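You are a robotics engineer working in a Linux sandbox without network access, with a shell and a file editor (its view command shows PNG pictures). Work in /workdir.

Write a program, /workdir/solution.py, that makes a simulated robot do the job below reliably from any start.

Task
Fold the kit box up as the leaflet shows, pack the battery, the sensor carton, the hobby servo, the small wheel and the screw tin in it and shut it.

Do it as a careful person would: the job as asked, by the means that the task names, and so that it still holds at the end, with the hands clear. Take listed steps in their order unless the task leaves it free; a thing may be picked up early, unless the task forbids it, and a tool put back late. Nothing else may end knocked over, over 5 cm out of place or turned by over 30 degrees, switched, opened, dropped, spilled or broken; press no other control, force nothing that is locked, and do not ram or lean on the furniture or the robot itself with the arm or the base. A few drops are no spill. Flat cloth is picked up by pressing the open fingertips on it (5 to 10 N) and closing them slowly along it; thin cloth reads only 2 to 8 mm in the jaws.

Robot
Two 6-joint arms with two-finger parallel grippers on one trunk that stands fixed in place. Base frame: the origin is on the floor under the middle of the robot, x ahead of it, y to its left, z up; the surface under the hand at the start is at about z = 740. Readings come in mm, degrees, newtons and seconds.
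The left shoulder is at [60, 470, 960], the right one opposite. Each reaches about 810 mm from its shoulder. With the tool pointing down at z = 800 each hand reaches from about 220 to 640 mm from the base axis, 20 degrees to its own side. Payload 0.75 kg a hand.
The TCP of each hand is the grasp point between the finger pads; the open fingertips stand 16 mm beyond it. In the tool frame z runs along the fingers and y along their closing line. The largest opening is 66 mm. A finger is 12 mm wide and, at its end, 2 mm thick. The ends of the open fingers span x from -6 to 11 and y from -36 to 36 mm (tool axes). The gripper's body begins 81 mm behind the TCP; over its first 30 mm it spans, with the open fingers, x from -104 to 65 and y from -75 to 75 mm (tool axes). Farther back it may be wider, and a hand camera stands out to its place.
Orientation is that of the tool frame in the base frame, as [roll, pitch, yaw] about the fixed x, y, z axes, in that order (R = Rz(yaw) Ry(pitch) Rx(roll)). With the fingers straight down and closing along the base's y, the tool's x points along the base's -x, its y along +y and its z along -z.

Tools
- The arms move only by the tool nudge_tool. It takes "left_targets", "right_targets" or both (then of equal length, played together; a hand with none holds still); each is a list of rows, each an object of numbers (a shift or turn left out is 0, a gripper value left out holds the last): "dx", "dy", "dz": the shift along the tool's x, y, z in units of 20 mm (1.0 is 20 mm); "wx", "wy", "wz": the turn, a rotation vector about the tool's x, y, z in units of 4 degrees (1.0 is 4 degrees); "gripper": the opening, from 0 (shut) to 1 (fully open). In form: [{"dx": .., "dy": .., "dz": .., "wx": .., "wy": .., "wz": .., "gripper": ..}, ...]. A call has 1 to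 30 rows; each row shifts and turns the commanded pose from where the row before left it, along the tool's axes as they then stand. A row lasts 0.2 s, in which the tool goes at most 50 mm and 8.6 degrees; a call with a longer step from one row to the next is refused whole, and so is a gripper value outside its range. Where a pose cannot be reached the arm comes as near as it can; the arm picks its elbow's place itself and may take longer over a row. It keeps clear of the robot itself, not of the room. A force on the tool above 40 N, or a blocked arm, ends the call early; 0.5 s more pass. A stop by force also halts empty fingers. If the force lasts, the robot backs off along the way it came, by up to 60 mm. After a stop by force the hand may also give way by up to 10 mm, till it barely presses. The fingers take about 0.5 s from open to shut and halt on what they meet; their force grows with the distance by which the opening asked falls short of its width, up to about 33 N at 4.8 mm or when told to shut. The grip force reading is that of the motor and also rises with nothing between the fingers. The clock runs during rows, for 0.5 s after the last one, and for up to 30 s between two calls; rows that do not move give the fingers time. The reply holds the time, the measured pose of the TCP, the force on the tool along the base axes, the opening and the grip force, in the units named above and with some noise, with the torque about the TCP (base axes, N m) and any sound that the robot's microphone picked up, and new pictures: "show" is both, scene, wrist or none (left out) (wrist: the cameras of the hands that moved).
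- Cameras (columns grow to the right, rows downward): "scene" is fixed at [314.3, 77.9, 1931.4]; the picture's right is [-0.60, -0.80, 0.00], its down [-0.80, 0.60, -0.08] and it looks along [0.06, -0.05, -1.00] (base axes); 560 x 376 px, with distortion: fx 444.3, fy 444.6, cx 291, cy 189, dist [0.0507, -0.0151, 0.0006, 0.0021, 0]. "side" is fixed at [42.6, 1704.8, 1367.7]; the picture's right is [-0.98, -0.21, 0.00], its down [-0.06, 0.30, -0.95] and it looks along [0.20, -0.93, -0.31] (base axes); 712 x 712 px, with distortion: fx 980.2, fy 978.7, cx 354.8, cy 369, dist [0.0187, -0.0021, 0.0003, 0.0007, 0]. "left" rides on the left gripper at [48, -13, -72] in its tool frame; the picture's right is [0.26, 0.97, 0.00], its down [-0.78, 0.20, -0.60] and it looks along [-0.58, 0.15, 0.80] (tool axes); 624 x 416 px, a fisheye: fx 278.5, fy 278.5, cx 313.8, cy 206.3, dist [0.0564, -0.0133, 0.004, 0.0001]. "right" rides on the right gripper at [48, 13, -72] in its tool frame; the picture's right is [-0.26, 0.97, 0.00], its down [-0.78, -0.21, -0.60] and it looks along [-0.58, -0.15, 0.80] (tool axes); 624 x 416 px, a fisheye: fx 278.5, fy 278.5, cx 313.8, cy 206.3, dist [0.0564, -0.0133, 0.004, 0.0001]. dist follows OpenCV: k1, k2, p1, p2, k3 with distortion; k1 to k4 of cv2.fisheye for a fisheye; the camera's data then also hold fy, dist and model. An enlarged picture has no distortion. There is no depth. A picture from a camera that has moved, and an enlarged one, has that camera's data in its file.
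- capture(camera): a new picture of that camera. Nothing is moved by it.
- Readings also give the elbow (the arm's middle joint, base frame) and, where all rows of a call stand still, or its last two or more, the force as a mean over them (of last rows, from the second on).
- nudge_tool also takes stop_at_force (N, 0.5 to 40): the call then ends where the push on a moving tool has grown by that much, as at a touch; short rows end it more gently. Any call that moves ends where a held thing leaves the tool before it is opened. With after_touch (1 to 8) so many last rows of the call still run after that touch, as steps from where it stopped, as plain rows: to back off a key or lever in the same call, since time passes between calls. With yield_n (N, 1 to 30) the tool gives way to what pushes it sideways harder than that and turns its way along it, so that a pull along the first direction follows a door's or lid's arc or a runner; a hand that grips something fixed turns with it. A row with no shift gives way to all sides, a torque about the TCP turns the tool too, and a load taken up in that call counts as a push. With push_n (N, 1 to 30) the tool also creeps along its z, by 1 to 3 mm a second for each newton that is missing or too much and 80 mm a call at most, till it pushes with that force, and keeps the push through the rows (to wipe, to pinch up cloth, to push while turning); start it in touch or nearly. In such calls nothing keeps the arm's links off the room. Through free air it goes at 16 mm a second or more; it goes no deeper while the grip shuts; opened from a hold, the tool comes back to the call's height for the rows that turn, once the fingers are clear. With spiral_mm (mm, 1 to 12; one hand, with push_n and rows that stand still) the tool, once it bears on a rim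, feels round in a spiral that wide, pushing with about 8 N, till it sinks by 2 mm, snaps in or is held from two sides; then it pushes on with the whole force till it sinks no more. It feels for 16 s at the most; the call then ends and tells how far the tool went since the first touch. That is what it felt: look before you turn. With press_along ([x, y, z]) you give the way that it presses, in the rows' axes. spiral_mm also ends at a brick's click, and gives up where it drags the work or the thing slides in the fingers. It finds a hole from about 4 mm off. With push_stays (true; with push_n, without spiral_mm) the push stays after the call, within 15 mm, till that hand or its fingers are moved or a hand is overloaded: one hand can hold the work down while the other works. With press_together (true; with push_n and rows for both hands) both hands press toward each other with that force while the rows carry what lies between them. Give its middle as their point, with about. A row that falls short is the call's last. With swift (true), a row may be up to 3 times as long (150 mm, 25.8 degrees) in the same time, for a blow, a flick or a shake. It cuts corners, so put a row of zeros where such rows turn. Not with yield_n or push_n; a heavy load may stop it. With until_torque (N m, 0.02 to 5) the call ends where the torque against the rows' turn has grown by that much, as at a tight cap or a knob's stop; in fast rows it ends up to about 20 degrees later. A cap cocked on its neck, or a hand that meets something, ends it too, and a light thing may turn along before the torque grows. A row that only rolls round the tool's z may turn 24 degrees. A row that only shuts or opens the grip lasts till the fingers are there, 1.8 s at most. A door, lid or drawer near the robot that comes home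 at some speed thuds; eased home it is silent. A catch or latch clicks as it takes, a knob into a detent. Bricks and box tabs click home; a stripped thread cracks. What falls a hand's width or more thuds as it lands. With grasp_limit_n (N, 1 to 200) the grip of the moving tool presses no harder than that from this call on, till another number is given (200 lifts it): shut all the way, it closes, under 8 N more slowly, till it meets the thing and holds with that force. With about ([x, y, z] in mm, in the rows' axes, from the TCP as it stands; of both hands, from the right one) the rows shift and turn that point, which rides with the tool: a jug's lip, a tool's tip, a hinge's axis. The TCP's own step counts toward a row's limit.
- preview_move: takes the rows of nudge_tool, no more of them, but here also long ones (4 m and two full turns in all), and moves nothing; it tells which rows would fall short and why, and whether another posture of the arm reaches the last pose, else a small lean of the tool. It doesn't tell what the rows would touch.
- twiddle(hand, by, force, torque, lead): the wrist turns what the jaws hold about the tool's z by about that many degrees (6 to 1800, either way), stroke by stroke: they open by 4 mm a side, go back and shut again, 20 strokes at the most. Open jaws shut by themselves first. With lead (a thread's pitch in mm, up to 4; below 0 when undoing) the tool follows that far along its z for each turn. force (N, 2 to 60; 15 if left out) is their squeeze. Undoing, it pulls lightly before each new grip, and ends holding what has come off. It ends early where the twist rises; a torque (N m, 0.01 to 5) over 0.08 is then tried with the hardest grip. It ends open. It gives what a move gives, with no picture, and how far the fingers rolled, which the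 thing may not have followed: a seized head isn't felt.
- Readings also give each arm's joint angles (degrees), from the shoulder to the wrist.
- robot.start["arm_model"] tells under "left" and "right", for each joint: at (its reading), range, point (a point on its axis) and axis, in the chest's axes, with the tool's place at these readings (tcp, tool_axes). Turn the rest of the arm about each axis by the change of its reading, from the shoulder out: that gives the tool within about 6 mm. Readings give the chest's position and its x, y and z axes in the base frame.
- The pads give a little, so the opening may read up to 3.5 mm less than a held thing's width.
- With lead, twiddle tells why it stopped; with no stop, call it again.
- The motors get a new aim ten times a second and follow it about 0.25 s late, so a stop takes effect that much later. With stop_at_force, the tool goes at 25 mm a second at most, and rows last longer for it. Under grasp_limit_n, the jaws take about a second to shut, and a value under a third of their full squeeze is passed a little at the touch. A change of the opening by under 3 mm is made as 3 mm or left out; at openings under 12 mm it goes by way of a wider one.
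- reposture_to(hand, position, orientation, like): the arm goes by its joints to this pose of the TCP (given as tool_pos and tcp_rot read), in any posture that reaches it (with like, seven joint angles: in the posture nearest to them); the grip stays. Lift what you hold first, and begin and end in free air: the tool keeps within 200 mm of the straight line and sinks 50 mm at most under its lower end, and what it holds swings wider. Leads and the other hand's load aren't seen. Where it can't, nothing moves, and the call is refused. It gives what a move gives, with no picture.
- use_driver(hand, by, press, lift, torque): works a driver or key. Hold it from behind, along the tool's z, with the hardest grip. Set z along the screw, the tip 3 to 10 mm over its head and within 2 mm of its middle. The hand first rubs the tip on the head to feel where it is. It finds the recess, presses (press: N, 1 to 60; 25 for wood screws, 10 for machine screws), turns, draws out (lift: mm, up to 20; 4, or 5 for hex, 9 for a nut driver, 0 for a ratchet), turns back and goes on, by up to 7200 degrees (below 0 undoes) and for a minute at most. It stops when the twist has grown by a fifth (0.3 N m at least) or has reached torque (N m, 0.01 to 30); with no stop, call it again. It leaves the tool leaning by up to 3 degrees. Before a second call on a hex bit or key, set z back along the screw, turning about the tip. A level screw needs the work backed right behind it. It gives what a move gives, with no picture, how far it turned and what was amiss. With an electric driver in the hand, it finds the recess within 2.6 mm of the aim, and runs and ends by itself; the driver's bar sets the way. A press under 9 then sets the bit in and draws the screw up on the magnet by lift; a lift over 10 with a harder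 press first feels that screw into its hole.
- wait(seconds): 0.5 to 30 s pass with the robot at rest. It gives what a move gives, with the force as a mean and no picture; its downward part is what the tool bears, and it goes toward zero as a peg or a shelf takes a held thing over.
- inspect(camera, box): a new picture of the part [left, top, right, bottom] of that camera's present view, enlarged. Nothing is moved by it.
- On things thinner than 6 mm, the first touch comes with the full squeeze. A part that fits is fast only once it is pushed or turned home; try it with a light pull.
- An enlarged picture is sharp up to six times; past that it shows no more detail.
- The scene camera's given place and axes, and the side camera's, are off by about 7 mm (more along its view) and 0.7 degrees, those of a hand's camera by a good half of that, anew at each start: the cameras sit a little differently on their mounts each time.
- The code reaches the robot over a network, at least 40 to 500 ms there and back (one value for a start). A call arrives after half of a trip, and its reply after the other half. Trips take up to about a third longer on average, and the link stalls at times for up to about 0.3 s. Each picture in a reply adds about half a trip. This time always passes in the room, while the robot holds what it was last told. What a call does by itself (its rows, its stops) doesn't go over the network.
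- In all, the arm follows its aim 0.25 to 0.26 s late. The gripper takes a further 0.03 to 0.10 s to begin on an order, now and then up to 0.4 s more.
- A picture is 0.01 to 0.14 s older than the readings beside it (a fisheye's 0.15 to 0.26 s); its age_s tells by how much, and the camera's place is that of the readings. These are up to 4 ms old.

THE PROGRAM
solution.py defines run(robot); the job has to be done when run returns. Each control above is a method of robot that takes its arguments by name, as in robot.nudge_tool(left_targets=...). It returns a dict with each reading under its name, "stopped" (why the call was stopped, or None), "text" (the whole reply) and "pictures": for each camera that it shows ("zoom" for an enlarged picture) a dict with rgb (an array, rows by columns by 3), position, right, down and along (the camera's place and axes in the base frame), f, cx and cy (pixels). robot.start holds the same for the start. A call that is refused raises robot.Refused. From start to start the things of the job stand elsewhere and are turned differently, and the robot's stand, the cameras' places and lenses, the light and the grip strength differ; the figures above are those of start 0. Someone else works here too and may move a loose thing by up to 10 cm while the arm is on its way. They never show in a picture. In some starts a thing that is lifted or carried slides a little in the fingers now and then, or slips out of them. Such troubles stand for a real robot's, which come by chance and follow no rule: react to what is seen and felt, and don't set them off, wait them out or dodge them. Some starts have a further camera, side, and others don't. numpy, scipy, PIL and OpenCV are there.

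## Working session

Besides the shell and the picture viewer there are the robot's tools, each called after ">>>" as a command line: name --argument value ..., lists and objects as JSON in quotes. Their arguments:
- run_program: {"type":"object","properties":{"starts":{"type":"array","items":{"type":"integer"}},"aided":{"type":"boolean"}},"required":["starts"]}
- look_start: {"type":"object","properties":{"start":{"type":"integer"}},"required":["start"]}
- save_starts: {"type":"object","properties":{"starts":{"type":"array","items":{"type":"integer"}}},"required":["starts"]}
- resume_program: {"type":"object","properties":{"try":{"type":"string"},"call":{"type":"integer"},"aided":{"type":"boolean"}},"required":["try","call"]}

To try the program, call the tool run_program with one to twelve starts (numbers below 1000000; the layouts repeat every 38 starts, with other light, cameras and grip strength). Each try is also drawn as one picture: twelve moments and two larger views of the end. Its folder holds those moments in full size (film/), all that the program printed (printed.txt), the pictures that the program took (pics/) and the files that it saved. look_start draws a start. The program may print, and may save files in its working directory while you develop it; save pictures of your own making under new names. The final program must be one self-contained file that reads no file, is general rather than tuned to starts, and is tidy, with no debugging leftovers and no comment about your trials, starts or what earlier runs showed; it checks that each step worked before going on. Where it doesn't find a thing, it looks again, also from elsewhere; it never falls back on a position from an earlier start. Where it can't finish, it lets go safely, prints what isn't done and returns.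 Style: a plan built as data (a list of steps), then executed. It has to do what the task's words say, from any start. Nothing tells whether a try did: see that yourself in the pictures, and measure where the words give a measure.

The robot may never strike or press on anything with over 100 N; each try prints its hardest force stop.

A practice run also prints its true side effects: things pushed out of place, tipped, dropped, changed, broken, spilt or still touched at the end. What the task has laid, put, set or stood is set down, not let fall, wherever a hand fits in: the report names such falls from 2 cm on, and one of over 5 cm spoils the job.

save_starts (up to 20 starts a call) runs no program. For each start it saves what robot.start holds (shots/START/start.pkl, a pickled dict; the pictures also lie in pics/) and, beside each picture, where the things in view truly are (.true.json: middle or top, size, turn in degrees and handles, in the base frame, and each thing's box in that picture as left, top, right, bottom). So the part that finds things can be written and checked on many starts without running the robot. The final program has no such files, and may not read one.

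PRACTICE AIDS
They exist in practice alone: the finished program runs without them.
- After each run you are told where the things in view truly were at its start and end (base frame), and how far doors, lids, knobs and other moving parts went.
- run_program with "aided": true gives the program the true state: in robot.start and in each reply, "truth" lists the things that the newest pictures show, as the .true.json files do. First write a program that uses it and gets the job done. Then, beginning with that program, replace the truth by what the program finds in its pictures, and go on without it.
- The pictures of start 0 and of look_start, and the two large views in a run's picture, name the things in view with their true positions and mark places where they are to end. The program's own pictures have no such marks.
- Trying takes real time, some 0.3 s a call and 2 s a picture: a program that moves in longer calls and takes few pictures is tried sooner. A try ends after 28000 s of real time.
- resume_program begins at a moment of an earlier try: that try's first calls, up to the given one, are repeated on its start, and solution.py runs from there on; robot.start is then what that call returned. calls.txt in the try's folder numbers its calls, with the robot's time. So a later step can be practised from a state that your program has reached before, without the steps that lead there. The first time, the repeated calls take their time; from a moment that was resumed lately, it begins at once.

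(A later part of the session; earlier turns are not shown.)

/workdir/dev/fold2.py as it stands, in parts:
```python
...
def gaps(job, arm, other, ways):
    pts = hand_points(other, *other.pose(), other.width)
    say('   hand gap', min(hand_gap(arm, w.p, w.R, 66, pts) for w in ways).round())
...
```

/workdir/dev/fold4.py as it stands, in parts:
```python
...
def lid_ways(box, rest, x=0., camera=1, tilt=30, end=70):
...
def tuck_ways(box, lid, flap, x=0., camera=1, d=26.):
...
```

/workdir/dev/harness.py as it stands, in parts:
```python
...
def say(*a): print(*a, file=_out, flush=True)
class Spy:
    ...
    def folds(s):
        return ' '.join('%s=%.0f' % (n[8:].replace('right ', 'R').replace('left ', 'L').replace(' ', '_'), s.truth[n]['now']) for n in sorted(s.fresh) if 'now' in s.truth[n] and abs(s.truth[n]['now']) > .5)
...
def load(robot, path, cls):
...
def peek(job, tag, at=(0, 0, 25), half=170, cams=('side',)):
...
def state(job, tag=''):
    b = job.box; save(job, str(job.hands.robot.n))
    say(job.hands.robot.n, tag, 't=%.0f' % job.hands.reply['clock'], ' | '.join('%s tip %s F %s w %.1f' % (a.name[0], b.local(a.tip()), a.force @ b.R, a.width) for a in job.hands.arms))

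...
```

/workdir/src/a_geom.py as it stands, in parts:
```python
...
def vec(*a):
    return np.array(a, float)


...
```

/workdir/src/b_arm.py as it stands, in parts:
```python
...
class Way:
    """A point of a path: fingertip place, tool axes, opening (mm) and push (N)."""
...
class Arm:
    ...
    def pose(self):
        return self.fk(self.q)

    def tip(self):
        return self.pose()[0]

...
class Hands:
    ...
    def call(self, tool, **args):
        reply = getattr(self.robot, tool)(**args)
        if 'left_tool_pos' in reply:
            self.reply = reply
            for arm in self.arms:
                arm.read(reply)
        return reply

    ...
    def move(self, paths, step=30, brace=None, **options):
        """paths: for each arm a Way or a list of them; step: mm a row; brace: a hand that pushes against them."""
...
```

```bash
cd /workdir && cat dev/harness.py dev/job0.py dev/fold2.py dev/fold3.py dev/fold4.py dev/fold5.py dev/build.sh dev/show.sh
```

```text
# ================================================================ dev harness (not in the final program)
import json, pickle, time, os, traceback
np.set_printoptions(precision=1, suppress=True, linewidth=200)
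_out = open('out.txt', 'w')
def say(*a): print(*a, file=_out, flush=True)
class Spy:
    def __init__(s, robot, n=0):
        s._r = robot; s.start = robot.start; s.Refused = robot.Refused; s.n = n; s.truth = {}; s.fresh = set(); s.log = open('log.jsonl', 'w'); s.note(robot.start); s.last = robot.start; s.tag = ''
    def note(s, r):
        if r.get('truth'):
            s.fresh = {t['name'] for t in r['truth']}
            s.truth.update({t['name']: t for t in r['truth']})
    def __getattr__(s, name):
        def f(**k):
            s.n += 1
            try: r = getattr(s._r, name)(**k)
            except s.Refused as e:
                say(s.n, 'REFUSED', name, e); raise
            s.note(r)
            if 'clock' in r: s.last = r
            d = {a: b for a, b in r.items() if a not in ('pictures', 'text')}
            d['n'] = s.n; d['call'] = name; d['tag'] = s.tag; d['pics'] = list(r.get('pictures') or [])
            s.log.write(json.dumps(d, default=str) + '\n'); s.log.flush()
            odd = {a: b for a, b in d.items() if not a.startswith(('left_', 'right_', 'chest', 'clock', 'truth', 'n', 'call', 'tag', 'pics', 'stops so far')) and 'joints allow' not in a and b and name not in ('inspect', 'capture')}
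            if odd: say(s.n, '!!', odd)
            return r
        return f
    def folds(s):
        return ' '.join('%s=%.0f' % (n[8:].replace('right ', 'R').replace('left ', 'L').replace(' ', '_'), s.truth[n]['now']) for n in sorted(s.fresh) if 'now' in s.truth[n] and abs(s.truth[n]['now']) > .5)
    def box(s):
        t = s.truth['kit box']; return 'box %s %s%s' % (t['centre'], t['yaw'], ' tilt %s' % t['tilt'] if t.get('tilt') else '')
def save(job, name):
    spy = job.hands.robot; job.hands.robot = None; reply, job.hands.reply = job.hands.reply, None
    pickle.dump((spy.n, spy.truth, {k: pack(v) for k, v in job.__dict__.items()}), open('ck_%s.pkl' % name, 'wb'))
    job.hands.robot = spy; job.hands.reply = reply
def pack(o):
    if type(o).__name__ == 'Arm': return ('@arm', o.name)
    if type(o).__name__ == 'Hands': return ('@hands', {a.name: dict(a.__dict__) for a in o.arms})
    if type(o).__name__ in ('Box', 'View'): return ('@' + type(o).__name__, {k: pack(v) for k, v in o.__dict__.items() if k not in ('rgb', 'red', 'blueness', 'hidden')})
    if isinstance(o, dict): return {k: pack(v) for k, v in o.items()}
    if isinstance(o, (list, tuple)): return type(o)(pack(v) for v in o)
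    return o
def load(robot, path, cls):
    n, truth, d = pickle.load(open('/workdir/runs/' + path, 'rb'))
    spy = Spy(robot, n); spy.truth = {**truth, **spy.truth}
    hands = Hands.__new__(Hands); hands.robot = spy; hands.reply = robot.start
    for name, a in d['hands'][1].items():
        arm = Arm.__new__(Arm); arm.__dict__.update(a); setattr(hands, name, arm)
    hands.arms = hands.left, hands.right
    def un(o):
        if isinstance(o, tuple) and o and isinstance(o[0], str) and o[0].startswith('@'):
            if o[0] == '@arm': return getattr(hands, o[1])
            if o[0] == '@hands': return hands
            c = globals()[o[0][1:]]; x = c.__new__(c); x.__dict__.update({k: un(v) for k, v in o[1].items()}); return x
        if isinstance(o, dict): return {k: un(v) for k, v in o.items()}
        if isinstance(o, (list, tuple)): return type(o)(un(v) for v in o)
        return o
    job = cls.__new__(cls); job.__dict__.update({k: un(v) for k, v in d.items()})
    return job
_shots = [0]
def peek(job, tag, at=(0, 0, 25), half=170, cams=('side',)):
    from PIL import Image
    spy = job.hands.robot
    for cam in cams:
        v = job.fixed[cam]; P = job.box.point(at); u = v.project(P); k = half * v.f[0] / np.linalg.norm(P - v.p); W, H = v.size
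        r = spy.inspect(camera=cam, box=[int(max(0, u[0] - k)), int(max(0, u[1] - k * H / W)), int(min(W, u[0] + k)), int(min(H, u[1] + k * H / W))])
        im = r['pictures']['zoom']['rgb']
        Image.fromarray((255 * (im / 255.) ** .7).astype('u1')).save('p%03d_%s_%s.jpg' % (spy.n, tag, cam), quality=90)
        say(spy.n, tag, cam, spy.folds(), spy.box())
def state(job, tag=''):
    b = job.box; save(job, str(job.hands.robot.n))
    say(job.hands.robot.n, tag, 't=%.0f' % job.hands.reply['clock'], ' | '.join('%s tip %s F %s w %.1f' % (a.name[0], b.local(a.tip()), a.force @ b.R, a.width) for a in job.hands.arms))

def overlay(view, box, name):
    from PIL import Image
    im = cv2.resize((255 * (view.rgb / 255) ** .7).astype('u1'), None, fx=2, fy=2, interpolation=cv2.INTER_LINEAR)
    keep, flat, u, n = visible_rims(view, box)
    if len(keep):
        good, e = white_edges(view, u, n, 2.5)
        for a, b, g in zip(u, e, good): cv2.circle(im, tuple(int(c) for c in np.round((a * 2 + .5) * 4)), 7, (0, 255, 0) if g and np.linalg.norm(a - b) < 1.2 else (255, 0, 0), -1, cv2.LINE_AA, 2)
    Image.fromarray(im).save(name, quality=88)
def short(name): return name if isinstance(name, str) else ('R' if name[1] > 0 else 'L') + name[0].replace(' ', '_')
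def look(job, arms, creases=(), tag='', **k):
    H, box = job.hands, job.box; spy = H.robot
    pics = H.reply.get('pictures') or {}
    views = [View(pics[a.name] if a.name in pics else H.call('capture', camera=a.name)['pictures'][a.name]).ride_on(a) for a in arms]
    before = box.at.copy(); t = time.process_time()
    pickle.dump((pack(box), [(pack(v), v.rgb.astype('u1')) for v in views], creases, spy.truth, spy.fresh), open('v%03d.pkl' % spy.n, 'wb'))
    got = track(box, views, creases, **k)
    say(spy.n, 'look', tag, box.at, 'moved', box.at - before, ' '.join('%s=%.0f(%d/%d)' % (short(c), box.fold[c], *got[c]) for c in creases), 'all %d/%d' % tuple(np.sum(list(got.values()), 0)), '%.1fs' % (time.process_time() - t), '|', spy.folds(), spy.box())
    for v in views: overlay(v, box, 'o%03d_%s_%s.jpg' % (spy.n, tag, v.arm.name))
    return got
class Job:
    def __init__(s, robot):
        s.hands = Hands(robot)
        s.fixed = {c: View(p) for c, p in robot.start['pictures'].items() if c in ('scene', 'side')}
    def shots(s, *arms):
        return [View(s.hands.call('capture', camera=a.name)['pictures'][a.name]).ride_on(a) for a in arms]
    def setup(s):
        H = s.hands
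        s.box, score = find_blank(s.fixed['scene']); box = s.box
        for a in H.arms:
            H.swing(a, vec(330, a.side * 250, 960), aim(-Z, -X), a.q)
        mid = box.point(0, 83, 0); seen = []; views = {a: [] for a in H.arms}
        for k, (x, y, z, yaw, tx, ty) in enumerate([(-10, 130, 190, -20, 0, 0), (30, 150, 110, -80, -10, 0), (-40, 190, 70, -80, 0, -15), (-60, 170, 90, -20, 15, -10), (20, 170, 70, 40, -15, 5), (-20, 150, 90, 80, 0, 5)]):
            H.move({a: Way(mid + vec(x, a.side * y, z), aim(vec(sind(tx), a.side * sind(ty), -1), rot(Z * a.side * yaw) @ -X), 66, dwell=1) for a in H.arms}, step=40, show='wrist')
            for a in H.arms:
                v = View(H.reply['pictures'][a.name]).ride_on(a); views[a].append(v)
                if k == 0: a.mount = fit_mount([v]); v.place()
                best = None; p0, R0 = v.p, v.R
                for d in ([(0, 0), (25, 0), (-25, 0), (0, 25), (0, -25)] if k == 0 else [(0, 0)]):
                    v.p, v.R = p0 + vec(*d, 0), R0
                    e = fit_view(v, box, (30, 20, 12, 6, 3, 2), (15, 4))
                    if best is None or e.count > best.count: best = e
                say(k, a.name, best.count, 'miss', best.miss(box)); seen.append(best)
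            if k in (0, 5):
                if k == 5:
                    for a in H.arms: a.mount = fit_mount(views[a])
                say('cal', calibrate(box, seen), box.at)
        for e in seen: say('   res', e.view.arm.name, e.miss(box))
        for a in H.arms: say(a.name, a.offset, a.droop * 10, a.shift, a.mount)
def hand_boxes(side):
    """Lower and upper corners of the hand's body, from the fingertips, in tool axes."""
    return np.array([[(-38, -75, -120), (28, 75, -88)], [(35, -13 * side - 13, -114), (62, -13 * side + 13, -84)],
                     [(-118, -22, -156), (-35, 22, -108)], [(-42, -30, -230), (25, 30, -120)]], float)

def hand_points(arm, p, R, width):
    t = np.stack(np.meshgrid(*[(0, .25, .5, .75, 1)] * 3), -1).reshape(-1, 3)
    body = np.vstack([lo + t * (hi - lo) for lo, hi in hand_boxes(arm.side)])
    fingers = [(x, s * (width / 2 + 2.5 + .42 * min(h, 55)), -h) for h in (0, 20, 40, 60, 80) for s in (1, -1) for x in (-5 - .35 * min(h, 65), 5 + .3 * min(h, 65))]
    return np.vstack([body, fingers]) @ R.T + p

def hand_gap(arm, p, R, width, points, fingers=True):
    Q = (points - p) @ R
    boxes = hand_boxes(arm.side)
    gap = np.linalg.norm(np.maximum(np.maximum(boxes[:, :1] - Q, Q - boxes[:, 1:]), 0), axis=2).min()
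    if fingers:
        h, y = (-Q[:, 2]).clip(0, 88), np.abs(Q[:, 1]) - width / 2
        out = np.c_[np.maximum(Q[:, 0] - 5 - .3 * h.clip(0, 65), -Q[:, 0] - 5 - .35 * h.clip(0, 65)),
                    np.maximum(.09 * h - y, y - 2.5 - .42 * h.clip(0, 55)), np.abs(-Q[:, 2] - h)]
        gap = min(gap, np.linalg.norm(out.clip(0), axis=1).min())
    return gap

class Cut:
    """The upright plane across a crease on the table; u points out of it."""
    def __init__(s, box, at, out, camera, pitch):
        s.origin, s.u, s.camera, s.pitch = box.point(*at, 0), box.R @ vec(*out, 0), box.R @ vec(*camera, 0), pitch
    def v(s, u, z): return s.u * u + Z * z
    def R(s, tilt):
        """tilt: the hand leans outward."""
        return rot(np.cross(Z, s.u) * tilt) @ aim(-Z * cosd(s.pitch) - s.camera * sind(s.pitch), s.camera)
    def way(s, u, z, tilt, half, push=(0, 0), **k):
        """half: how far the point (u, z) lies outward of the middle between the fingertips."""
        R = s.R(tilt)
        return Way(s.origin + s.v(u - half * cosd(tilt), z + half * sind(tilt)) - R[:, 2] * 4.85 * abs(np.tan(np.radians(s.pitch))), R, push=s.v(*push), **k)
    def finger(s, arm, sign=1):
        p, R = arm.pose(); p = p + R[:, 1] * np.sign(R[:, 1] @ s.u) * sign * arm.width / 2 + R[:, 2] * 4.85 * abs(np.tan(np.radians(s.pitch))) - s.origin
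        return vec(p @ s.u, p[2], p @ np.cross(s.u, Z))

def moment(length, angle, rest=0): return length * max(1.05, .67 + .0065 * angle) * np.clip((angle - rest) / (10 + .7 * rest), 0, 1)
def rest_after(most): return .6 * most
def polar(r, t): return r * vec(cosd(t), sind(t))

def pinch(job, arm, cut, L, rest, turn, level=2., d=8.5, tag=''):
    H = job.hands; w = min(66, L + 15); h = L * sind(rest)
    def inner(z, a, w, push=0, **k): return cut.way(-d, z + 2.5 * sind(max(a, 0)), -a, -w / 2, (0, -push), **k)
    def span(a): return d * cosd(a) + np.sqrt(L ** 2 - (h + d * sind(a)) ** 2)
    H.move({arm: [inner(12 + h, -level, w, grip=w), inner(5, -level, w, step=4), inner(CARD, -level, w, 24, step=1.)]}, step=15); say('  land', cut.finger(arm), cut.finger(arm, -1), arm.force)
    arm.nudge = arm.nudge + Z * (CARD - cut.finger(arm, -1)[1])
    H.move({arm: inner(CARD, -level, span(0), 26, grip=span(0) - 11, dwell=3)}, step=3, grasp_limit_n=14); say('  shut', cut.finger(arm), cut.finger(arm, -1), arm.force, arm.width, H.reply[arm.name + '_gripper_force'])
    H.move({arm: [inner(CARD, 3, span(3), 24, step=4), inner(CARD, turn, span(turn), 22, step=9, dwell=4)]}); say('  turn', cut.finger(arm), cut.finger(arm, -1), arm.force, arm.width, H.reply[arm.name + '_gripper_force'])
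    H.move({arm: [inner(CARD + 2, turn * .8, w, grip=w, step=5), inner(10, turn / 2, w, step=8), inner(45, 0, w)]}, step=15)

def flap_ways(cut, L, length, rest, most, tilt=4, H=7., press=0.):
    def at(t, h, share=1., down=0., **k):
        under, M = vec(0, CARD / 2) + polar(CARD / 2, t - 90), moment(length, t, rest)
        if t <= 90:
            side = max(M / L, np.interp(t, (35, 60), (H, 0)))
            q, push = under + polar(L, t) - (0, h), vec(-side, max(0, M / L - side * sind(t)) * cosd(t) - down)
        else:
            q = under + polar(L - h, t)
            push = (polar(1, t + 90) - polar(min(.5, (t - 90) / 100), t)) * M / (L - h) + polar(k.pop('extra', 0), t + 90)
        return cut.way(*q, tilt, 33, push * share, **k)
    h = min(14, L * sind(rest) - 1)
    u, z = polar(L, rest) - (0, h)
    ways = [cut.way(u + 7, z + h + 15, tilt, 33, grip=66), cut.way(u + 7, z + 3, tilt, 33, step=10), cut.way(u + 6, z, tilt, 33, step=3), at(rest, h, step=2.5, dwell=1)]
    for t in np.linspace(rest, most, int((most - rest) / 7) + 2)[1:]:
        ways.append(at(t, np.interp(t, (55, 90), (h, 14)), down=np.interp(t, (45, 65), (0, 4 * (h < 13))), step=8))
    if press: ways.append(at(most + 1, 14, extra=press, step=.25))
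    end = rest_after(most)
    back = [at(t, 14, .8 * (t - end) / (most - end), step=12) for t in np.linspace(most, end, 7)[1:]]
    u = max(0, L * cosd(end)) + 10
    return ways, back + [cut.way(u, L - 14, tilt, 33, step=10), cut.way(u, L + 25, tilt, 33)]

def hold(job, arm, p, R, force=22):
    p = p - R[:, 2] * 4.85 * abs(R[2, 0] / R[2, 2])
    job.hands.move({arm: [Way(p + Z * 70, R, 0), Way(p + Z * (CARD + 6), R), Way(p + Z * CARD, R, push=(0, 0, -force), step=1.5)]}, step=25)
def lift(job, arm, by=60):
    p, R = arm.pose(); job.hands.move({arm: [Way(p + Z, R, step=.5), Way(p + Z * by, R)]}, step=20)
def gaps(job, arm, other, ways):
    pts = hand_points(other, *other.pose(), other.width)
    say('   hand gap', min(hand_gap(arm, w.p, w.R, 66, pts) for w in ways).round())
def lean(box, toward, angle, camera):
    return box.R @ aim(-Z * cosd(angle) - vec(*toward, 0) * sind(angle), vec(*camera, 0))

def reach_of(R, sign, height, toward):
    """How far one finger stands out from the middle of its tip's inner edge in a level direction, up to this height."""
    foot = np.array([(x, sign * y, 0) for x in (4.9, -4.9) for y in (0, 2.5)]) @ R.T
    slope = np.array([(x, sign * y, -1) for x in (.21, -.35) for y in (.09, .42)]) @ R.T
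    return (np.vstack([foot, foot + slope * ((height - foot[:, 2]) / slope[:, 2])[:, None]]) @ toward).max()

def ear_ways(box, s, e, R, most, r=44., tip=14.):
    sign = np.sign(R[:, 1] @ box.R[:, 0] * s)
    def finger(p, w, **k): return Way(p - R[:, 1] * sign * w / 2, R, w, **k)
    def at(a, share=1., off=0., **k):
        ahead = box.R @ vec(-s * cosd(a), -e * sind(a), 0)
        p = box.point(s * (SIDE - r * sind(a)), e * (EAR + r * cosd(a)), tip) - ahead * (reach_of(R, sign, 50 - tip, ahead) + 1.4 + off)
        return finger(p, np.interp(a, (10, 70), (66, 30)) if share == 1 else 30, push=ahead * share * moment(47, a + 45) / r, **k)
    first = box.point(s * (SIDE + 54), e * (EAR + 30), tip)
    ways = [finger(first + Z * 65, 66), finger(first, 66), finger(box.point(s * (SIDE + 25), e * (EAR + 34), tip), 66, step=10)]
    ways += [at(a, step=9) for a in np.linspace(0, most, int(most / 12) + 2)]
    end = rest_after(most) - 5
    back = [at(a, .9 * (a - end) / (most - end), step=14) for a in np.linspace(most, end, 5)[1:]]
    return ways, back + [at(end, 0, 8), Way(at(end, 0, 8).p + Z * 60, R)]
def bent(cut, arm):
    u, z, _ = cut.finger(arm); u += 1.5
    return np.degrees(np.arctan2(z - CARD / 2, u) + np.arcsin(CARD / 2 / np.hypot(u, z - CARD / 2)))
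def set_crease(job, arm, brace, cut, last, most, seconds=5):
    H = job.hands
    for k in range(4):
        short = most - bent(cut, arm); say('   bent', round(most - short, 1), cut.finger(arm), arm.force)
        if short < 1.5: break
        last.p = last.p + cut.v(*polar(min(short, 8) * .66, most + 90)); last.step, last.dwell = 2, 3
        H.move({arm: last}, brace=brace)
    H.call('wait', seconds=seconds); say('   bent', round(bent(cut, arm), 1), cut.finger(arm), arm.force)
def chain_point(a, b, r, off=CARD / 2):
    """A point on the inner wall's outer face, r from its crease; a: front wall's angle, b: the two upper creases' sum."""
    return vec(0, CARD / 2) + polar(WALL, a) + polar(6.7, a + b / 2) + polar(r, a + b) + polar(off, a + b - 90)

def front_up(job, arm, brace, cut, rise, most=100, bend=60, tilt=4, side=6.):
    H = job.hands; L = 109.
    def at(u, z, push=(0, 0), tilt=tilt, **k): return cut.way(u, z, tilt, 33, push, **k)
    h0 = min(12, rise - .5); t0 = np.degrees(rise / L)
    ways = [at(L + 8, 50, grip=66), at(L + 8, rise - h0 + 3, step=10), at(L + 7, rise - h0, step=3), at(L, rise - h0, (-side, 0), step=2.5, dwell=2)]
    for t in np.linspace(t0, 60, 8)[1:]:
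        h = np.interp(t, (35, 60), (h0, 12))
        H_ = np.interp(t, (20, 50), (side, 3))
        ways.append(at(*(polar(L, t) - (0, h)), (-H_, (2 - H_ * sind(t)) / cosd(t) - 2 * (t > 35)), step=5 if t < 15 else 8))
    H.move({arm: ways}, brace=brace, step=20); say('  up', cut.finger(arm), arm.force); peek(job, 'up', (0, -130, 40), 130)
    ways = []
    for a, b, lean in ((70, 10, 6), (85, 15, 10), (most, 25, 14), (most, bend, 18)):
        r = 50 - 14 * (a + b > 90)
        q = chain_point(a, b, r) - (0, 14 * (a + b <= 90))
        ways.append(at(*q, polar(230 / (r + 6 + 53 * cosd(b)), a + b + 90), lean, step=10))
    gaps(job, arm, brace, ways)
    H.move({arm: ways}, brace=brace); say('  over', cut.finger(arm), arm.force, ways[-1].p - arm.tip()); peek(job, 'over', (0, -100, 40), 130)
    H.move({arm: [at(10, 85, tilt=10), at(50, 85), at(80, 80), at(80, 130)]}, step=14, brace=brace)
def fang(job, name):
    return job.hands.robot.truth['kit box ' + name]['now']
def roll_ways(cut, a0, b0, r=36.):
    def at(a, b, tilt, N, w=None, off=0., drag=0., **k):
        phi = a + b
        q = chain_point(a, b, r, CARD / 2 + off) if phi > 90 else chain_point(a, b, 50.1, CARD / 2 + off) - (0, 50.1 - r)
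        if phi < 155: q = q + (2.3, -1)
        w = w or (2 - q[0]) / cosd(tilt)
        return cut.way(*q, tilt, -w / 2, polar(N, phi + 90) + polar(drag, phi), grip=w, **k)
    first = at(a0, b0, 24, 0, 66, 9)
    return [[Way(first.p + Z * 40, first.R, 66), first, at(a0, b0, 24, 1, 66, step=4), at(68, b0 + 8, 24, 2.5, 66, step=10), at(82, 35, 24, 3.5, 66, step=10), at(88, 55, 24, 6, 66, step=8)],
            [at(88, 75, 24, 8, 66, step=7), at(88, 92, 24, 10, 60, step=7)],
            [at(89, 110, 22, 10, step=5), at(90, 135, 16, 8, step=5)],
            [at(90, 155, 8, 4, step=5), at(90, 170, 0, 0, step=4)]], at(90, 180, 0, 0)
LID = LID_END - END - WALL
def tip_reach(R, sign, toward):
    """How far a fingertip stands out from the middle of its inner edge."""
    return (np.array([(x, sign * y, 0) for x in (4.9, -4.9) for y in (0, 2.5)]) @ R.T @ toward).max()
def lid_point(back, lid, r, d=0.):
    return vec(END, CARD / 2) + polar(WALL, back) + polar(r, back + lid) + polar(d, back + lid + 90)
def hold_top(job, arm, x=0., force=24):
    box = job.box; R = lean(box, (0, -1), 35, (0, 1))
    p = box.point(x, -90, 55) + R[:, 0] * 4.9
    job.hands.move({arm: [Way(p + Z * 50, R, 0), Way(p + Z * 7, R), Way(p, R, push=(0, 0, -force), step=1.5)]}, step=25)
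def lid_lift(job, K, F, most=56, d=22):
    box = job.box; cut = Cut(box, (0, 0), (0, 1), (1, 0), 0)
    def at(t, **k):
        tilt = -min(t * .25, 30)
        return cut.way(*(lid_point(t / 2, t / 2, LID) + polar(d, 90 - tilt)), tilt, 0, **k)
    job.hands.move({K: [Way(at(0).p + Z * 60, at(0).R, 40), at(0, step=10), at(0, grip=0, dwell=4)]}, grasp_limit_n=10); say('  grip', K.width)
    job.hands.move({K: [at(t) for t in np.linspace(0, most, 6)[1:]]}, step=14); job.hands.call('wait', seconds=4); peek(job, 'lift', (0, 120, 80), 220); state(job, 'lift')
    top = at(most)
    job.hands.move({K: [at(t) for t in np.linspace(most, most * .6, 3)[1:]] + [at(most * .6, grip=60, dwell=2), Way(at(most * .6).p + box.R @ vec(0, 10, 70), at(0).R)]}, step=14)
def straddle(box, s, turn=35, out=6):
    R = Cut(box, (s * WING, 0), (s, 0), (0, 1), 20).R(out)
    return R @ rot(Z * s * turn)
def edge_reach(R, sign, height, toward):
    """How far a finger's leading edge stands out from the middle of its tip's inner edge, at a height above that."""
    foot = np.array([(x, sign * y, 0) for x in (4.9, -4.9) for y in (0, 2.5)]) @ R.T
    slope = np.array([(x, sign * y, -1) for x in (.21, -.35) for y in (.09, .42)]) @ R.T
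    return ((foot + slope * ((height - foot[:, 2]) / slope[:, 2])[:, None]) @ toward).max()
def lid_ways(box, rest, x=0., camera=1, tilt=30, end=70):
    R = Cut(box, (0, 0), (0, 1), (camera, 0), 0).R(tilt); rear = np.sign(R[:, 1] @ box.R[:, 1])
    def at(back, lid, r, w, push=(0, 0), off=0., **k):
        world = back + lid
        ahead = box.R @ vec(0, *polar(1, max(world, 85) + 90))
        if world > 85:
            p = box.point(x, *lid_point(back, lid, r, -CARD / 2)) - ahead * (tip_reach(R, -rear, ahead) + off)
        else:
            p = box.point(x, *lid_point(back, lid, LID + 1, -CARD / 2)) - Z * (LID - r) - ahead * (edge_reach(R, -rear, LID - r, ahead) + off)
        w = min(w, (box.local(p)[1] - END - 2.5) / -cosd(tilt)) if lid > 60 else w
        return Way(p + R[:, 1] * rear * w / 2, R, w, box.R @ vec(0, *push), **k)
    r0 = LID - min(25, lid_point(*rest, LID)[1] - 9)
    first = at(*rest, r0, 0, off=32)
    up = [Way(first.p + Z * 90, R, 0), first, at(*rest, r0, 0, off=16, step=6), at(*rest, r0, 0, (-3, 0), off=5, step=3, dwell=2)]
    for world in np.linspace(sum(rest), 90, 13)[1:]:
        up.append(at(world * .8, world * .2, np.interp(world, (60, 90), (r0, 130)), np.interp(world, (40, 80), (0, 66)), (np.interp(world, (30, 60), (-3, -1.5)), np.interp(world, (10, 30), (.7, 0))), off=max(0, 6 - world / 4), step=8 if world < 20 else 16))
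    over = [at(82, 20, 90, 66, (-2, 0), step=14), at(88, 24, 52, 66, (-3, -1), step=12), at(90, 32, 52, 66, (-4.5, -1), step=5)]
    down = [at(90, lid, r, 66, polar(3.8, 180 + lid) + (-1, 0), step=4) for lid, r in ((45, 54), (58, 56), (end, 57))]
    return up, over, down[:2], down[2:]
def tuck_ways(box, lid, flap, x=0., camera=1, d=26.):
    R = Cut(box, (0, 0), (0, -1), (camera, 0), 0).R(27); inner = np.sign(R[:, 1] @ box.R[:, 1])
    def at(lid, flap, force=0., down=0., off=0., **k):
        world = 90 + lid + flap
        ahead = box.R @ vec(0, *polar(1, world + 90))
        p = box.point(x, *(lid_point(90, lid, LID) + polar(d, world) + polar(CARD / 2 + off, world - 90))) - ahead * tip_reach(R, inner, ahead)
        return Way(p, R, 0, box.R @ vec(0, force, -down), **k)
    last = 183 - lid
    bend = [at(lid, flap, off=30), at(lid, flap, step=6)] + [at(lid, a, np.interp(a, (flap, last), (2, 12)), step=4) for a in np.linspace(flap, last, 5)[1:]]
    bend[-1].dwell = 2
    enter = [at(t, 183 - t, 12, 1, step=5) for t in (76, 80.5)]
    out = at(80.5, 102.5, off=14, step=3)
    return bend, enter, [out, Way(out.p + vec(0, 0, 70), R)]
def fold_flap(job, F, K, name, cut, L, length, most, press, tag):
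    H, box = job.hands, job.box
    H.move({F: cut().way(40, 70, 0, 33, dwell=1)}, show='wrist'); look(job, [F], [], 'pre')
    for _ in range(3):
        if box.fold[name] > 16: break
        pinch(job, F, cut(), L, box.fold[name], 32); box.fold[name] += 11; look(job, [F], [name], 'p1')
    ways, back = flap_ways(cut(), L, length, box.fold[name], most, H=6, press=press); gaps(job, F, K, ways + back)
    H.move({F: ways}, brace=K); set_crease(job, F, K, cut(), ways[-1], most); peek(job, 'most', (0, 260, 20)); state(job, 'most')
    H.move({F: back}, brace=K); box.fold[name] = .6 * most
    H.move({F: Way(box.point(0, 330, 120), cut().R(0), dwell=1)}, show='wrist'); look(job, [F], [name], 'rel'); state(job, tag)
#!/bin/bash
# usage: build.sh extra-files...
cd /workdir; cat src/[a-e]_*.py dev/harness.py "$@" > solution.py; python3 -m py_compile solution.py
#!/bin/bash
# show.sh [cols] [width] : last run's log and pictures
cd /workdir; d=$(ls -d runs/* | sort | tail -1); echo $d; sed "s/front_wall=9[01] //; s/inner_wall=9[45] //; s/[LR]side=89 //g; s/wall_top=84//; s/[LR]front_ear=90 //g; s/[LR]back_ear=8[89] //g" $d/out.txt | cut -c1-${3:-170}; tail -4 $d/printed.txt | cut -c1-200; python3 dev/mont.py ${4:-3} ${5:-560} $(ls $d/o[0-9]*.jpg 2>/dev/null| head -24) 2>/dev/null && cp tmp/a.png tmp/b.png; python3 dev/mont.py ${1:-4} ${2:-400} $(ls $d/p[0-9]*.jpg 2>/dev/null | head -24) 2>/dev/null
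```

```bash
cd /workdir && for f in e22 e25 e27 e28 e29 e32; do echo "#### $f"; cat dev/$f.py; done; echo '### 042'; sed -n '/^def run/,$p' runs/042_start0/solution.py; cat runs/049_start0/out.txt | tail -30
```

```text
#### e22
def run(robot):
    job = load(robot, '035_start0/ck_11.pkl', Job)
    H, box = job.hands, job.box; F, K = H.arms; P = box.point
    sides = [('side', 1), ('side', -1)]
    for s in (1, -1):
        name = ('side', s)
        def cut(): return Cut(box, (s * SIDE, -50), (s, 0), (0, -1), 12 if s > 0 else 15)
        H.move({F: cut().way(50, 70, 0, 33, dwell=1)}, show='wrist'); look(job, [F], [('side', 1)] if s < 0 else [], 'pre')
        for _ in range(3):
            pinch(job, F, cut(), 51.7, box.fold[name], 32); box.fold[name] += 11; look(job, [F], [name], 'p1')
            if box.fold[name] > 16: break
        ways, back = flap_ways(cut(), 51.7, 186, box.fold[name], 150, H=6, press=8); gaps(job, F, K, ways + back)
        H.move({F: ways}, brace=K); set_crease(job, F, K, cut(), ways[-1], 153); peek(job, 'most'); state(job, 'most')
        H.move({F: back}, brace=K); box.fold.update({name: 91, ('front ear', s): -28, ('back ear', s): -28})
        H.move({F: Way(P(0, -110, 120), cut().R(0), dwell=1)}, show='wrist'); look(job, [F], [name, ('front ear', s), ('back ear', s)], 'rel')
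    state(job, 'sides')
    for s in (-1, 1):
        name = ('front ear', s); R = Cut(box, (s * SIDE, -60), (s, 0), (0, -1), 20).R(6)
        ways, back = ear_ways(box, s, -1, R, -45, 146, tip=14); gaps(job, F, K, ways + back)
        H.move({F: ways}, step=20, brace=K); H.call('wait', seconds=4); state(job, 'ear'); say(F.goal[0] - F.tip()); peek(job, 'ear', (s * 60, -90, 30), 110)
        H.move({F: back}, step=20, brace=K); box.fold[name] = 85
        H.move({F: Way(P(0, -150, 130), R, 66, dwell=1)}, show='wrist'); look(job, [F], sides + [name], 'rel')
    peek(job, 'end'); state(job, 'end')
#### e25
def run(robot):
    job = load(robot, '038_start0/ck_48.pkl', Job)
    H, box = job.hands, job.box; F, K = H.arms; P = box.point; sides = [('side', 1), ('side', -1)]
    box.fold['back ear', 1] = box.fold['back ear', -1] = -40
    for s in (-1, 1):
        name = ('front ear', s); R = Cut(box, (s * SIDE, -60), (s, 0), (0, -1), 20).R(6)
        ways, back = ear_ways(box, s, -1, R, 148); gaps(job, F, K, ways + back)
        H.move({F: ways}, step=20, brace=K); H.call('wait', seconds=4); state(job, 'ear'); say(F.goal[0] - F.tip()); peek(job, 'ear', (s * 60, -90, 30), 110)
        H.move({F: back}, step=20, brace=K); box.fold.update({name: 82, ('side', s): 87})
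    H.move({F: Way(P(0, -150, 130), R, 66, dwell=1)}, show='wrist'); look(job, [F], sides + [('front ear', 1), ('front ear', -1)], 'rel'); state(job, 'ears')
    def cut(y=END): return Cut(box, (0, -y), (0, -1), (1, 0), 0)
    lift(job, K, 15); hold(job, K, P(0, 65, 0), lean(box, (0, 1), 20, (0, -1)))
    H.move({F: cut().way(110, 100, 0, 33, grip=66, dwell=1)}, show='wrist'); look(job, [F], [], 'pre')
    pinch(job, F, cut(ROLL), 50.1, 0, 40); box.fold['inner'] = 14;  look(job, [F], ['inner'], 'pin'); state(job, 'pin')
    front_up(job, F, K, cut(), 50 * sind(box.fold['inner']), 88, 40)
    box.fold.update(front=48, top=3, inner=17)
    H.move({F: cut().way(90, 130, 0, 33, grip=66, dwell=1)}, show='wrist'); look(job, [F], ['front', 'inner'], 'rel'); state(job, 'up')
    cut = cut()
    parts, last = roll_ways(cut, box.fold['front'], box.fold['top'] + box.fold['inner'])
    for i, ways in enumerate(parts):
        gaps(job, F, K, ways)
        ok = H.move({F: ways}, brace=K, step=15, grasp_limit_n=200); say(i, cut.finger(F, -1), cut.finger(F), F.force @ box.R, F.width, H.reply['left_gripper_force'], ways[-1].p - F.tip()); peek(job, 'r%d' % i, (0, -90, 35), 110); state(job)
        if not ok: return
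    last.grip = 0; last.dwell = 3
    H.move({F: last}, step=4, show='wrist'); say(cut.finger(F, -1), cut.finger(F), F.force @ box.R, F.width, H.reply['left_gripper_force']); peek(job, 'shut', (0, -90, 35), 110); state(job)
    H.move({F: [Way(last.p, last.R, 30, dwell=2), Way(last.p + Z * 60, last.R, 30), Way(P(0, -60, 130), lean(box, (0, 0), 0, (1, 0)), 66)]}, step=15, show='wrist')
    box.fold.update({'front': 90, 'top': 90, 'inner': 90, ('side', 1): 88, ('side', -1): 88, ('front ear', 1): 90, ('front ear', -1): 90}); look(job, [F], [], 'end')
    peek(job, 'end', (0, -90, 35), 130); state(job, 'end')
#### e27
def run(robot):
    job = load(robot, '042_start0/ck_90.pkl', Job)
    H, box = job.hands, job.box; F, K = H.arms; P = box.point
    R = lean(box, (0, 0), 0, (0, -1)); R = lean(box, (0, 0), 0, (1, 0))
    p = P(0, -89.5, 56)
    H.move({F: [Way(p + Z * 30, R, 0), Way(p + Z * 6, R, 0, step=8, dwell=1)]}, step=20); H.settle(F)
    for f in (10, 20, 30):
        ok = H.move({F: Way(p, R, 0, (0, 0, -f), step=1.5, dwell=3)}); say(f, box.local(F.tip()), F.force @ box.R, [l for l in H.reply['text'].split('\n') if not l.startswith(('left', 'right', 'chest'))]); peek(job, 't%d' % f, (0, -90, 35), 110); state(job)
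        if not ok: break
    H.move({F: [Way(p + Z * 3, R, step=1), Way(p + Z * 60, R, 40), Way(P(0, -30, 110), lean(box, (0, 0), 0, (1, 0)), 66)]}, step=15, show='wrist')
    peek(job, 'end', (0, -90, 35), 130); state(job, 'end')
#### e28
def run(robot):
    job = load(robot, '043_start0/ck_100.pkl', Job)
    H, box = job.hands, job.box; F, K = H.arms; P = box.point
    box.at = vec(407, 46, 180.5); box.fold.update({'front': 90, 'top': 84, 'inner': 95, ('side', 1): 89, ('side', -1): 89})
    H.move({F: Way(P(0, -110, 130), lean(box, (0, -1), 10, (1, 0)), 66, dwell=1)}, show='wrist'); look(job, [F], [], 'a')
    lift(job, K, 80)
    H.move({K: [Way(P(0, 140, 130), lean(box, (0, 1), 10, (1, 0)), 66), Way(P(0, 150, 120), lean(box, (0, 1), 20, (0, 1)), 66, dwell=1)]}, show='wrist'); look(job, [K], [('back ear', 1), ('back ear', -1)], 'b')
    hold(job, F, P(0, -25, 0), lean(box, (0, -1), 20, (0, 1))); state(job, 'held')
    for s in (-1, 1):
        name = ('back ear', s); R = Cut(box, (s * SIDE, 60), (s, 0), (0, 1), 20).R(6)
        ways, back = ear_ways(box, s, 1, R, 148); gaps(job, K, F, ways + back)
        H.move({K: ways}, step=20, brace=F); H.call('wait', seconds=4); state(job, 'ear'); say(K.goal[0] - K.tip()); peek(job, 'ear', (s * 60, 90, 30), 110)
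        H.move({K: back}, step=20, brace=F); box.fold.update({name: 87})
    H.move({K: Way(P(0, 170, 130), R, 66, dwell=1)}, show='wrist'); look(job, [K], [('back ear', 1), ('back ear', -1)], 'rel'); state(job, 'ears')
    p, R = F.pose(); d = vec(0, 110, 0)
    H.move({F: [Way(p, R, push=(0, 0, -10), step=.3), Way(p + d * .05, R, push=(0, 4, -10), step=3), Way(p + d, R, push=(0, 4, -10), step=12), Way(p + d, R, push=(0, 0, -10), dwell=1)]}); box.at += d
    H.move({K: Way(P(0, 240, 130), lean(box, (0, 1), 10, (0, 1)), 66, dwell=1)}, show='wrist'); look(job, [K], [], 'drag'); state(job, 'drag'); peek(job, 'drag', (0, 100, 30), 250)
    lift(job, F, 70)
    H.move({K: Way(P(0, 330, 130), lean(box, (0, 1), 10, (0, 1)), 66)})
    hold(job, F, P(0, 180, 0), lean(box, (0, -1), 20, (0, 1))); state(job, 'held'); peek(job, 'held', (0, 150, 30), 250)
#### e29
def fold_flap(job, F, K, name, cut, L, length, most, press, tag):
    H, box = job.hands, job.box
    H.move({F: cut().way(40, 70, 0, 33, dwell=1)}, show='wrist'); look(job, [F], [], 'pre')
    for _ in range(3):
        pinch(job, F, cut(), L, box.fold[name], 32); box.fold[name] += 11; look(job, [F], [name], 'p1')
        if box.fold[name] > 16: break
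    ways, back = flap_ways(cut(), L, length, box.fold[name], most, H=6, press=press); gaps(job, F, K, ways + back)
    H.move({F: ways}, brace=K); set_crease(job, F, K, cut(), ways[-1], most); peek(job, 'most', (0, 260, 20)); state(job, 'most')
    H.move({F: back}, brace=K); box.fold[name] = .6 * most
    H.move({F: Way(box.point(0, 330, 120), cut().R(0), dwell=1)}, show='wrist'); look(job, [F], [name], 'rel'); state(job, tag)
def run(robot):
    job = load(robot, '044_start0/ck_120.pkl', Job)
    H, box = job.hands, job.box; F, K = H.arms; P = box.point
    fold_flap(job, K, F, ('wing', 1), lambda: Cut(box, (WING, 278), (1, 0), (0, 1), 12), 44.4, 169, 105, 0, 'w1')
    fold_flap(job, K, F, ('wing', -1), lambda: Cut(box, (-WING, 278), (-1, 0), (0, 1), 15), 44.4, 169, 155, 4, 'w2')
    H.move({K: Way(P(0, 380, 120), lean(box, (0, 1), 0, (1, 0)))})
    lift(job, F, 15); hold(job, F, P(0, 165, 0), lean(box, (0, -1), 20, (0, 1)))
    fold_flap(job, K, F, 'flap', lambda: Cut(box, (0, LID_END), (0, 1), (1, 0), 0), 43.4, 163, 150, 0, 'flap')
#### e32
def run(robot):
    job = load(robot, '045_start0/ck_172.pkl', Job)
    H, box = job.hands, job.box; F, K = H.arms; P = box.point
    H.move({K: Way(P(30, 300, 130), lean(box, (0, 1), 12, (0, 1)))})
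    fold_flap(job, K, F, ('wing', 1), lambda: Cut(box, (WING, 278), (1, 0), (0, 1), 12), 44.4, 169, 160, 2, 'w1')
    H.move({K: Way(P(0, 420, 150), lean(box, (0, 1), 0, (1, 0)))})
    lift(job, F, 90)
    H.move({F: Way(P(0, -40, 140), lean(box, (0, -1), 25, (0, 1)), 66, dwell=1)}, show='wrist'); look(job, [F], [], 'a')
    hold_top(job, F); state(job, 'held')
    p, R = F.pose(); d = vec(0, -75, 0)
    H.move({F: [Way(p + d * .05, R, push=(0, -8, -24), step=3), Way(p + d, R, push=(0, -8, -24), step=12), Way(p + d, R, push=(0, 0, -24), dwell=1)]}); box.at += d; state(job, 'drag')
    H.move({K: Way(P(0, 330, 130), K.goal[1], dwell=1)}, show='wrist'); look(job, [K], [], 'b'); state(job, 'look')
    lid_lift(job, K, F); peek(job, 'rel', (0, 120, 80), 220); state(job, 'rel')
    for i, ways in enumerate(lid_ways(box, (4, 2))):
        gaps(job, K, F, ways)
        ok = H.move({K: ways}, brace=F, step=20); say(i, ways[-1].p - K.tip()); peek(job, 'l%d' % i, (0, 50, 100), 170); state(job)
        if not ok: return
### 042
def run(robot):
    job = load(robot, '039_start0/ck_82.pkl', Job)
    H, box = job.hands, job.box; F, K = H.arms; P = box.point
    cut = Cut(box, (0, -END), (0, -1), (1, 0), 0)
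    u, z, _ = cut.finger(F, -1)
    for tilt in (-6, -12, -18):
        gap = max(0, 32 * sind(-tilt - 5))
        w = cut.way(u, z - 2, tilt, -(8 + gap) / 2, (0, -10), grip=0, dwell=2)
        ok = H.move({F: w}, step=4); say(tilt, cut.finger(F, -1), cut.finger(F), F.force @ box.R, F.width, H.reply['left_ft_torque'], H.reply['left_tcp_rot']); peek(job, 't%d' % tilt, (0, -90, 35), 110); state(job)
        if not ok: break
    p, R = F.pose()
    H.move({F: [Way(p, R, 40, dwell=2), Way(p + Z * 60, R, 40), Way(P(0, -60, 130), lean(box, (0, 0), 0, (1, 0)), 66)]}, step=15, show='wrist')
    peek(job, 'end', (0, -90, 35), 130); state(job, 'end')
177 most side Lback_ear=88 Llid_wing=100 Lside=89 lid_flap=91 Rback_ear=88 Rlid_wing=169 Rside=89 box [416.0, 145.0, 742.0] 177.0
177 most t=409 l tip [  1.3 164.9   5.6] F [ 0.2  0.  24.8] w 0.0 | r tip [ 27.3 279.1  11.4] F [-0.9 -1.2  5.9] w 65.6
179 look rel [416.3 139.2 176.9] moved [ 1.  -1.3  0.1] Rwing=98(5/14) all 100/216 0.1s | Lback_ear=88 Llid_wing=100 Lside=89 lid_flap=91 Rback_ear=88 Rlid_wing=100 Rside=89 box [416.0, 145.0, 742.0] 177.0
179 w1 t=413 l tip [  2.8 163.6   5.7] F [ 1.2 -1.2 24.9] w 0.0 | r tip [  1.3 329.6 120.7] F [-0.4 -0.5 -2.2] w 65.9
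182 look a [413.5 140.7 176.4] moved [-2.8  1.5 -0.5]  all 71/141 0.1s | front_wall=90 inner_wall=95 Lback_ear=88 Lside=89 lid_flap=91 Rback_ear=88 Rside=89 wall_top=84 box [415.0, 146.0, 742.0] 177.0
183 held t=424 l tip [  2.6 -86.4  59.3] F [ 0.9 -2.8 29.2] w 0.0 | r tip [ -7.8 420.7 152.2] F [-1.8 -1.4 -1. ] w 65.9
184 drag t=427 l tip [  3.9 -91.1  59.8] F [ 7.7 -6.9 25.6] w 0.0 | r tip [ -3.3 345.9 152.6] F [-1.9 -0.5 -0.8] w 65.9
185 look b [416.1  71.8 176.4] moved [ 2.6  6.1 -0. ]  all 68/103 0.1s | front_wall=91 inner_wall=95 Llid_wing=100 Lside=89 lid_flap=91 Rlid_wing=100 Rside=89 wall_top=84 box [415.0, 76.0, 741.0] 177.0
185 look t=428 l tip [  6.2 -84.8  59.9] F [ 6.  -6.4 27.2] w 0.0 | r tip [  1.6 337.3 130.9] F [1.2 2.2 1. ] w 65.9
  grip 2.4
189 lift side front_wall=90 inner_wall=95 Llid_wing=100 Lside=89 lid=15 lid_flap=54 Rlid_wing=100 Rside=89 wall_top=84 box [416.0, 75.0, 741.0] 177.0
189 lift t=443 l tip [  5.7 -83.8  59.6] F [ 4.2 -4.4 25.4] w 0.0 | r tip [ -1.6 243.8 200.1] F [3.  4.7 0.4] w 2.4
191 rel side front_wall=90 inner_wall=95 Lback_ear=88 Lside=89 lid_flap=73 Rback_ear=88 Rlid_wing=100 Rside=89 wall_top=84 box [417.0, 75.0, 741.0] 177.0
191 rel t=447 l tip [  5.6 -83.6  59.6] F [ 5.2 -5.2 26.3] w 0.0 | r tip [ -0.6 307.4 208.4] F [ 0.2 -0.8 -1. ] w 59.7
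   hand gap 196.0
0 [-0.7  0.6 -2.7]
194 l0 side front_wall=90 inner_wall=94 Llid_wing=100 lid=10 lid_flap=78 Rfront_ear=91 Rlid_wing=99 Rside=89 wall_top=85 box [417.0, 75.0, 741.0] 178.0
194  t=458 l tip [  5.3 -83.7  59.6] F [ 1.3 -2.3 24.2] w 0.0 | r tip [ -0.8 145.7 168. ] F [2.2 2.3 0.4] w 65.6
   hand gap 154.0
1 [-0.   0.1 -1.9]
196 l1 side back_wall=90 front_wall=90 inner_wall=94 Lback_ear=90 Llid_wing=100 lid=30 Rback_ear=90 Rfront_ear=91 wall_top=85 box [418.0, 75.0, 742.0] 178.0
196  t=461 l tip [  5.3 -83.8  59.6] F [ 0.8 -3.9 24.7] w 0.0 | r tip [-0.  99.9 85.2] F [2.9 5.6 0.6] w 65.3
   hand gap 130.0
2 [0.2 1.4 0.8]
198 l2 side back_wall=90 front_wall=90 inner_wall=94 Lback_ear=90 lid=58 lid_flap=78 Rback_ear=90 Rfront_ear=91 wall_top=85 box [418.0, 75.0, 741.0] 178.0
198  t=464 l tip [  5.3 -83.7  59.6] F [ 0.7 -2.2 23.3] w 0.0 | r tip [ 0.1 79.9 68. ] F [1.5 6.2 2. ] w 65.6
   hand gap 121.0
3 [-1.8  3.1 -3.6]
200 l3 side back_wall=91 front_wall=90 inner_wall=94 Lback_ear=94 Llid_wing=100 lid=64 lid_flap=79 Rback_ear=94 wall_top=85 box [419.0, 76.0, 741.0] 178.0
200  t=465 l tip [  4.8 -84.9  59.7] F [ 0.7 -3.7 21.1] w 0.0 | r tip [-2.  74.3 62.8] F [ 6.9 16.5 10.8] w 64.8
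```

```bash
cd /workdir && cat > dev/e33.py <<'EOF'
def alltruth(job, tag):
    spy = job.hands.robot
    for cam in ('scene',):
        job.hands.call('capture', camera=cam); say(spy.n, tag, cam, spy.folds(), spy.box())
def run(robot):
    job = load(robot, '049_start0/ck_198.pkl', Job)
    H, box = job.hands, job.box; F, K = H.arms; P = box.point
    p, R = F.pose()
    bend, enter, out = tuck_ways(box, 71, 78)
    H.move({F: [Way(p + Z * 1, R, step=.5), Way(p + box.R @ vec(0, -14, 6), R, step=6), Way(P(0, -135, 85), R), Way(P(0, -150, 95), bend[0].R)]}, step=20); peek(job, 'Fclear', (0, 0, 60), 170); state(job)
    ways = lid_ways(box, (4, 2), end=71)[3]
    H.move({K: ways}); say(ways[-1].p - K.tip()); peek(job, 'l71', (0, 0, 60), 170); state(job)
    for tag, ways in (('bend', bend), ('enter', enter)):
        gaps(job, F, K, ways)
        paths = {F: ways}
        ok = H.move(paths, step=15); say(tag, ways[-1].p - F.tip()); peek(job, tag, (0, 0, 60), 170); alltruth(job, tag); state(job)
        if not ok: return
EOF
dev/build.sh dev/job0.py dev/fold[2345].py dev/e33.py
```

```text
(no output)
```

>>> resume_program --try "049_start0" --call 198 --aided true

```text
start 0: the program ran to its end; ended at 477 s after 10 calls; force stops 0; side effects: kit box back is still touched; kit box flap is still touched; picture: runs/050_start0/film.png
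truly, at the start (base frame, mm): kit box middle [410.0, 48.0, 741.0], turned 179.0 degrees; battery middle [540.0, 304.0, 749.0], turned 128.0 degrees; kit box inside top [410.0, 46.0, 743.0], turned 179.0 degrees; sensor carton middle [483.0, 406.0, 750.0], turned -41.0 degrees; hobby servo middle [301.0, 436.0, 750.0], turned 20.0 degrees; small wheel middle [341.0, -412.0, 750.0], turned 125.0 degrees; screw tin middle [435.0, -381.0, 750.0], turned 57.0 degrees; kit box right back ear middle [289.0, -72.0, 741.0], turned to 0.0 degrees (shut 90.0, open 0.0); kit box back wall middle [407.0, -76.0, 741.0], turned to -0.0 degrees (shut 90.0, open 0.0); kit box right lid wing middle [296.0, -194.0, 741.0], turned to 0.0 degrees (shut 90.0, open 0.0); kit box lid middle [404.0, -194.0, 741.0], turned to 0.0 degrees (shut 90.0, open 0.0); kit box right side middle [292.0, 51.0, 741.0], turned to 0.0 degrees (shut 90.0, open 0.0); kit box wall top middle [414.0, 201.0, 741.0], turned to -0.0 degrees (shut 90.0, open 0.0); kit box front wall middle [413.0, 171.0, 741.0], turned to -0.0 degrees (shut 90.0, open 0.0); kit box inner wall middle [415.0, 230.0, 741.0], turned to -0.0 degrees (shut 90.0, open 0.0); kit box right front ear middle [295.0, 173.0, 741.0], turned to -0.0 degrees (shut 90.0, open 0.0)
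truly, at the end (base frame, mm): kit box middle [418.0, 73.0, 744.0], turned 179.0 degrees; battery middle [540.0, 304.0, 749.0], turned 128.0 degrees; kit box inside top [418.0, 71.0, 745.0], turned 179.0 degrees; sensor carton middle [483.0, 406.0, 750.0], turned -41.0 degrees; hobby servo middle [301.0, 436.0, 750.0], turned 20.0 degrees; small wheel middle [341.0, -412.0, 750.0], turned 125.0 degrees; screw tin middle [435.0, -381.0, 750.0], turned 57.0 degrees; kit box wall top middle [420.0, 165.0, 799.0], turned to 84.9 degrees (shut 90.0, open 0.0); kit box lid flap middle [420.0, 150.0, 801.0], turned to 106.9 degrees (shut 90.0, open 0.0); kit box inner wall middle [420.0, 162.0, 773.0], turned to 94.3 degrees (shut 90.0, open 0.0); kit box front wall middle [420.0, 169.0, 773.0], turned to 89.5 degrees (shut 90.0, open 0.0); kit box back wall middle [416.0, -25.0, 768.0], turned to 87.0 degrees (shut 90.0, open 0.0); kit box lid middle [418.0, 63.0, 809.0], turned to 85.2 degrees (shut 90.0, open 0.0); kit box left back ear middle [478.0, -22.0, 769.0], turned to 89.4 degrees (shut 90.0, open 0.0); kit box right back ear middle [353.0, -20.0, 769.0], turned to 89.4 degrees (shut 90.0, open 0.0); kit box left lid wing middle [502.0, 68.0, 789.0], turned to 98.8 degrees (shut 90.0, open 0.0)
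truly, parts that move: kit box right back ear turns from 90 (shut) to 0 (open) degrees: 0 at the start, 0 to 90.1 on the way, 89.4 at the end; kit box back wall turns from 90 (shut) to 0 (open) degrees: -0 at the start, -0.1 to 90.5 on the way, 87 at the end; kit box right lid wing turns from 90 (shut) to 0 (open) degrees: 0 at the start, 0 to 169.2 on the way, 99.3 at the end; kit box lid turns from 90 (shut) to 0 (open) degrees: 0 at the start, 0 to 85.2 on the way, 85.2 at the end; kit box right side turns from 90 (shut) to 0 (open) degrees: 0 at the start, 0 to 89 on the way, 89 at the end; kit box wall top turns from 90 (shut) to 0 (open) degrees: -0 at the start, -0 to 85 on the way, 84.9 at the end; kit box front wall turns from 90 (shut) to 0 (open) degrees: -0 at the start, -0 to 90.6 on the way, 89.5 at the end; kit box inner wall turns from 90 (shut) to 0 (open) degrees: -0 at the start, -0 to 95.3 on the way, 94.3 at the end
```

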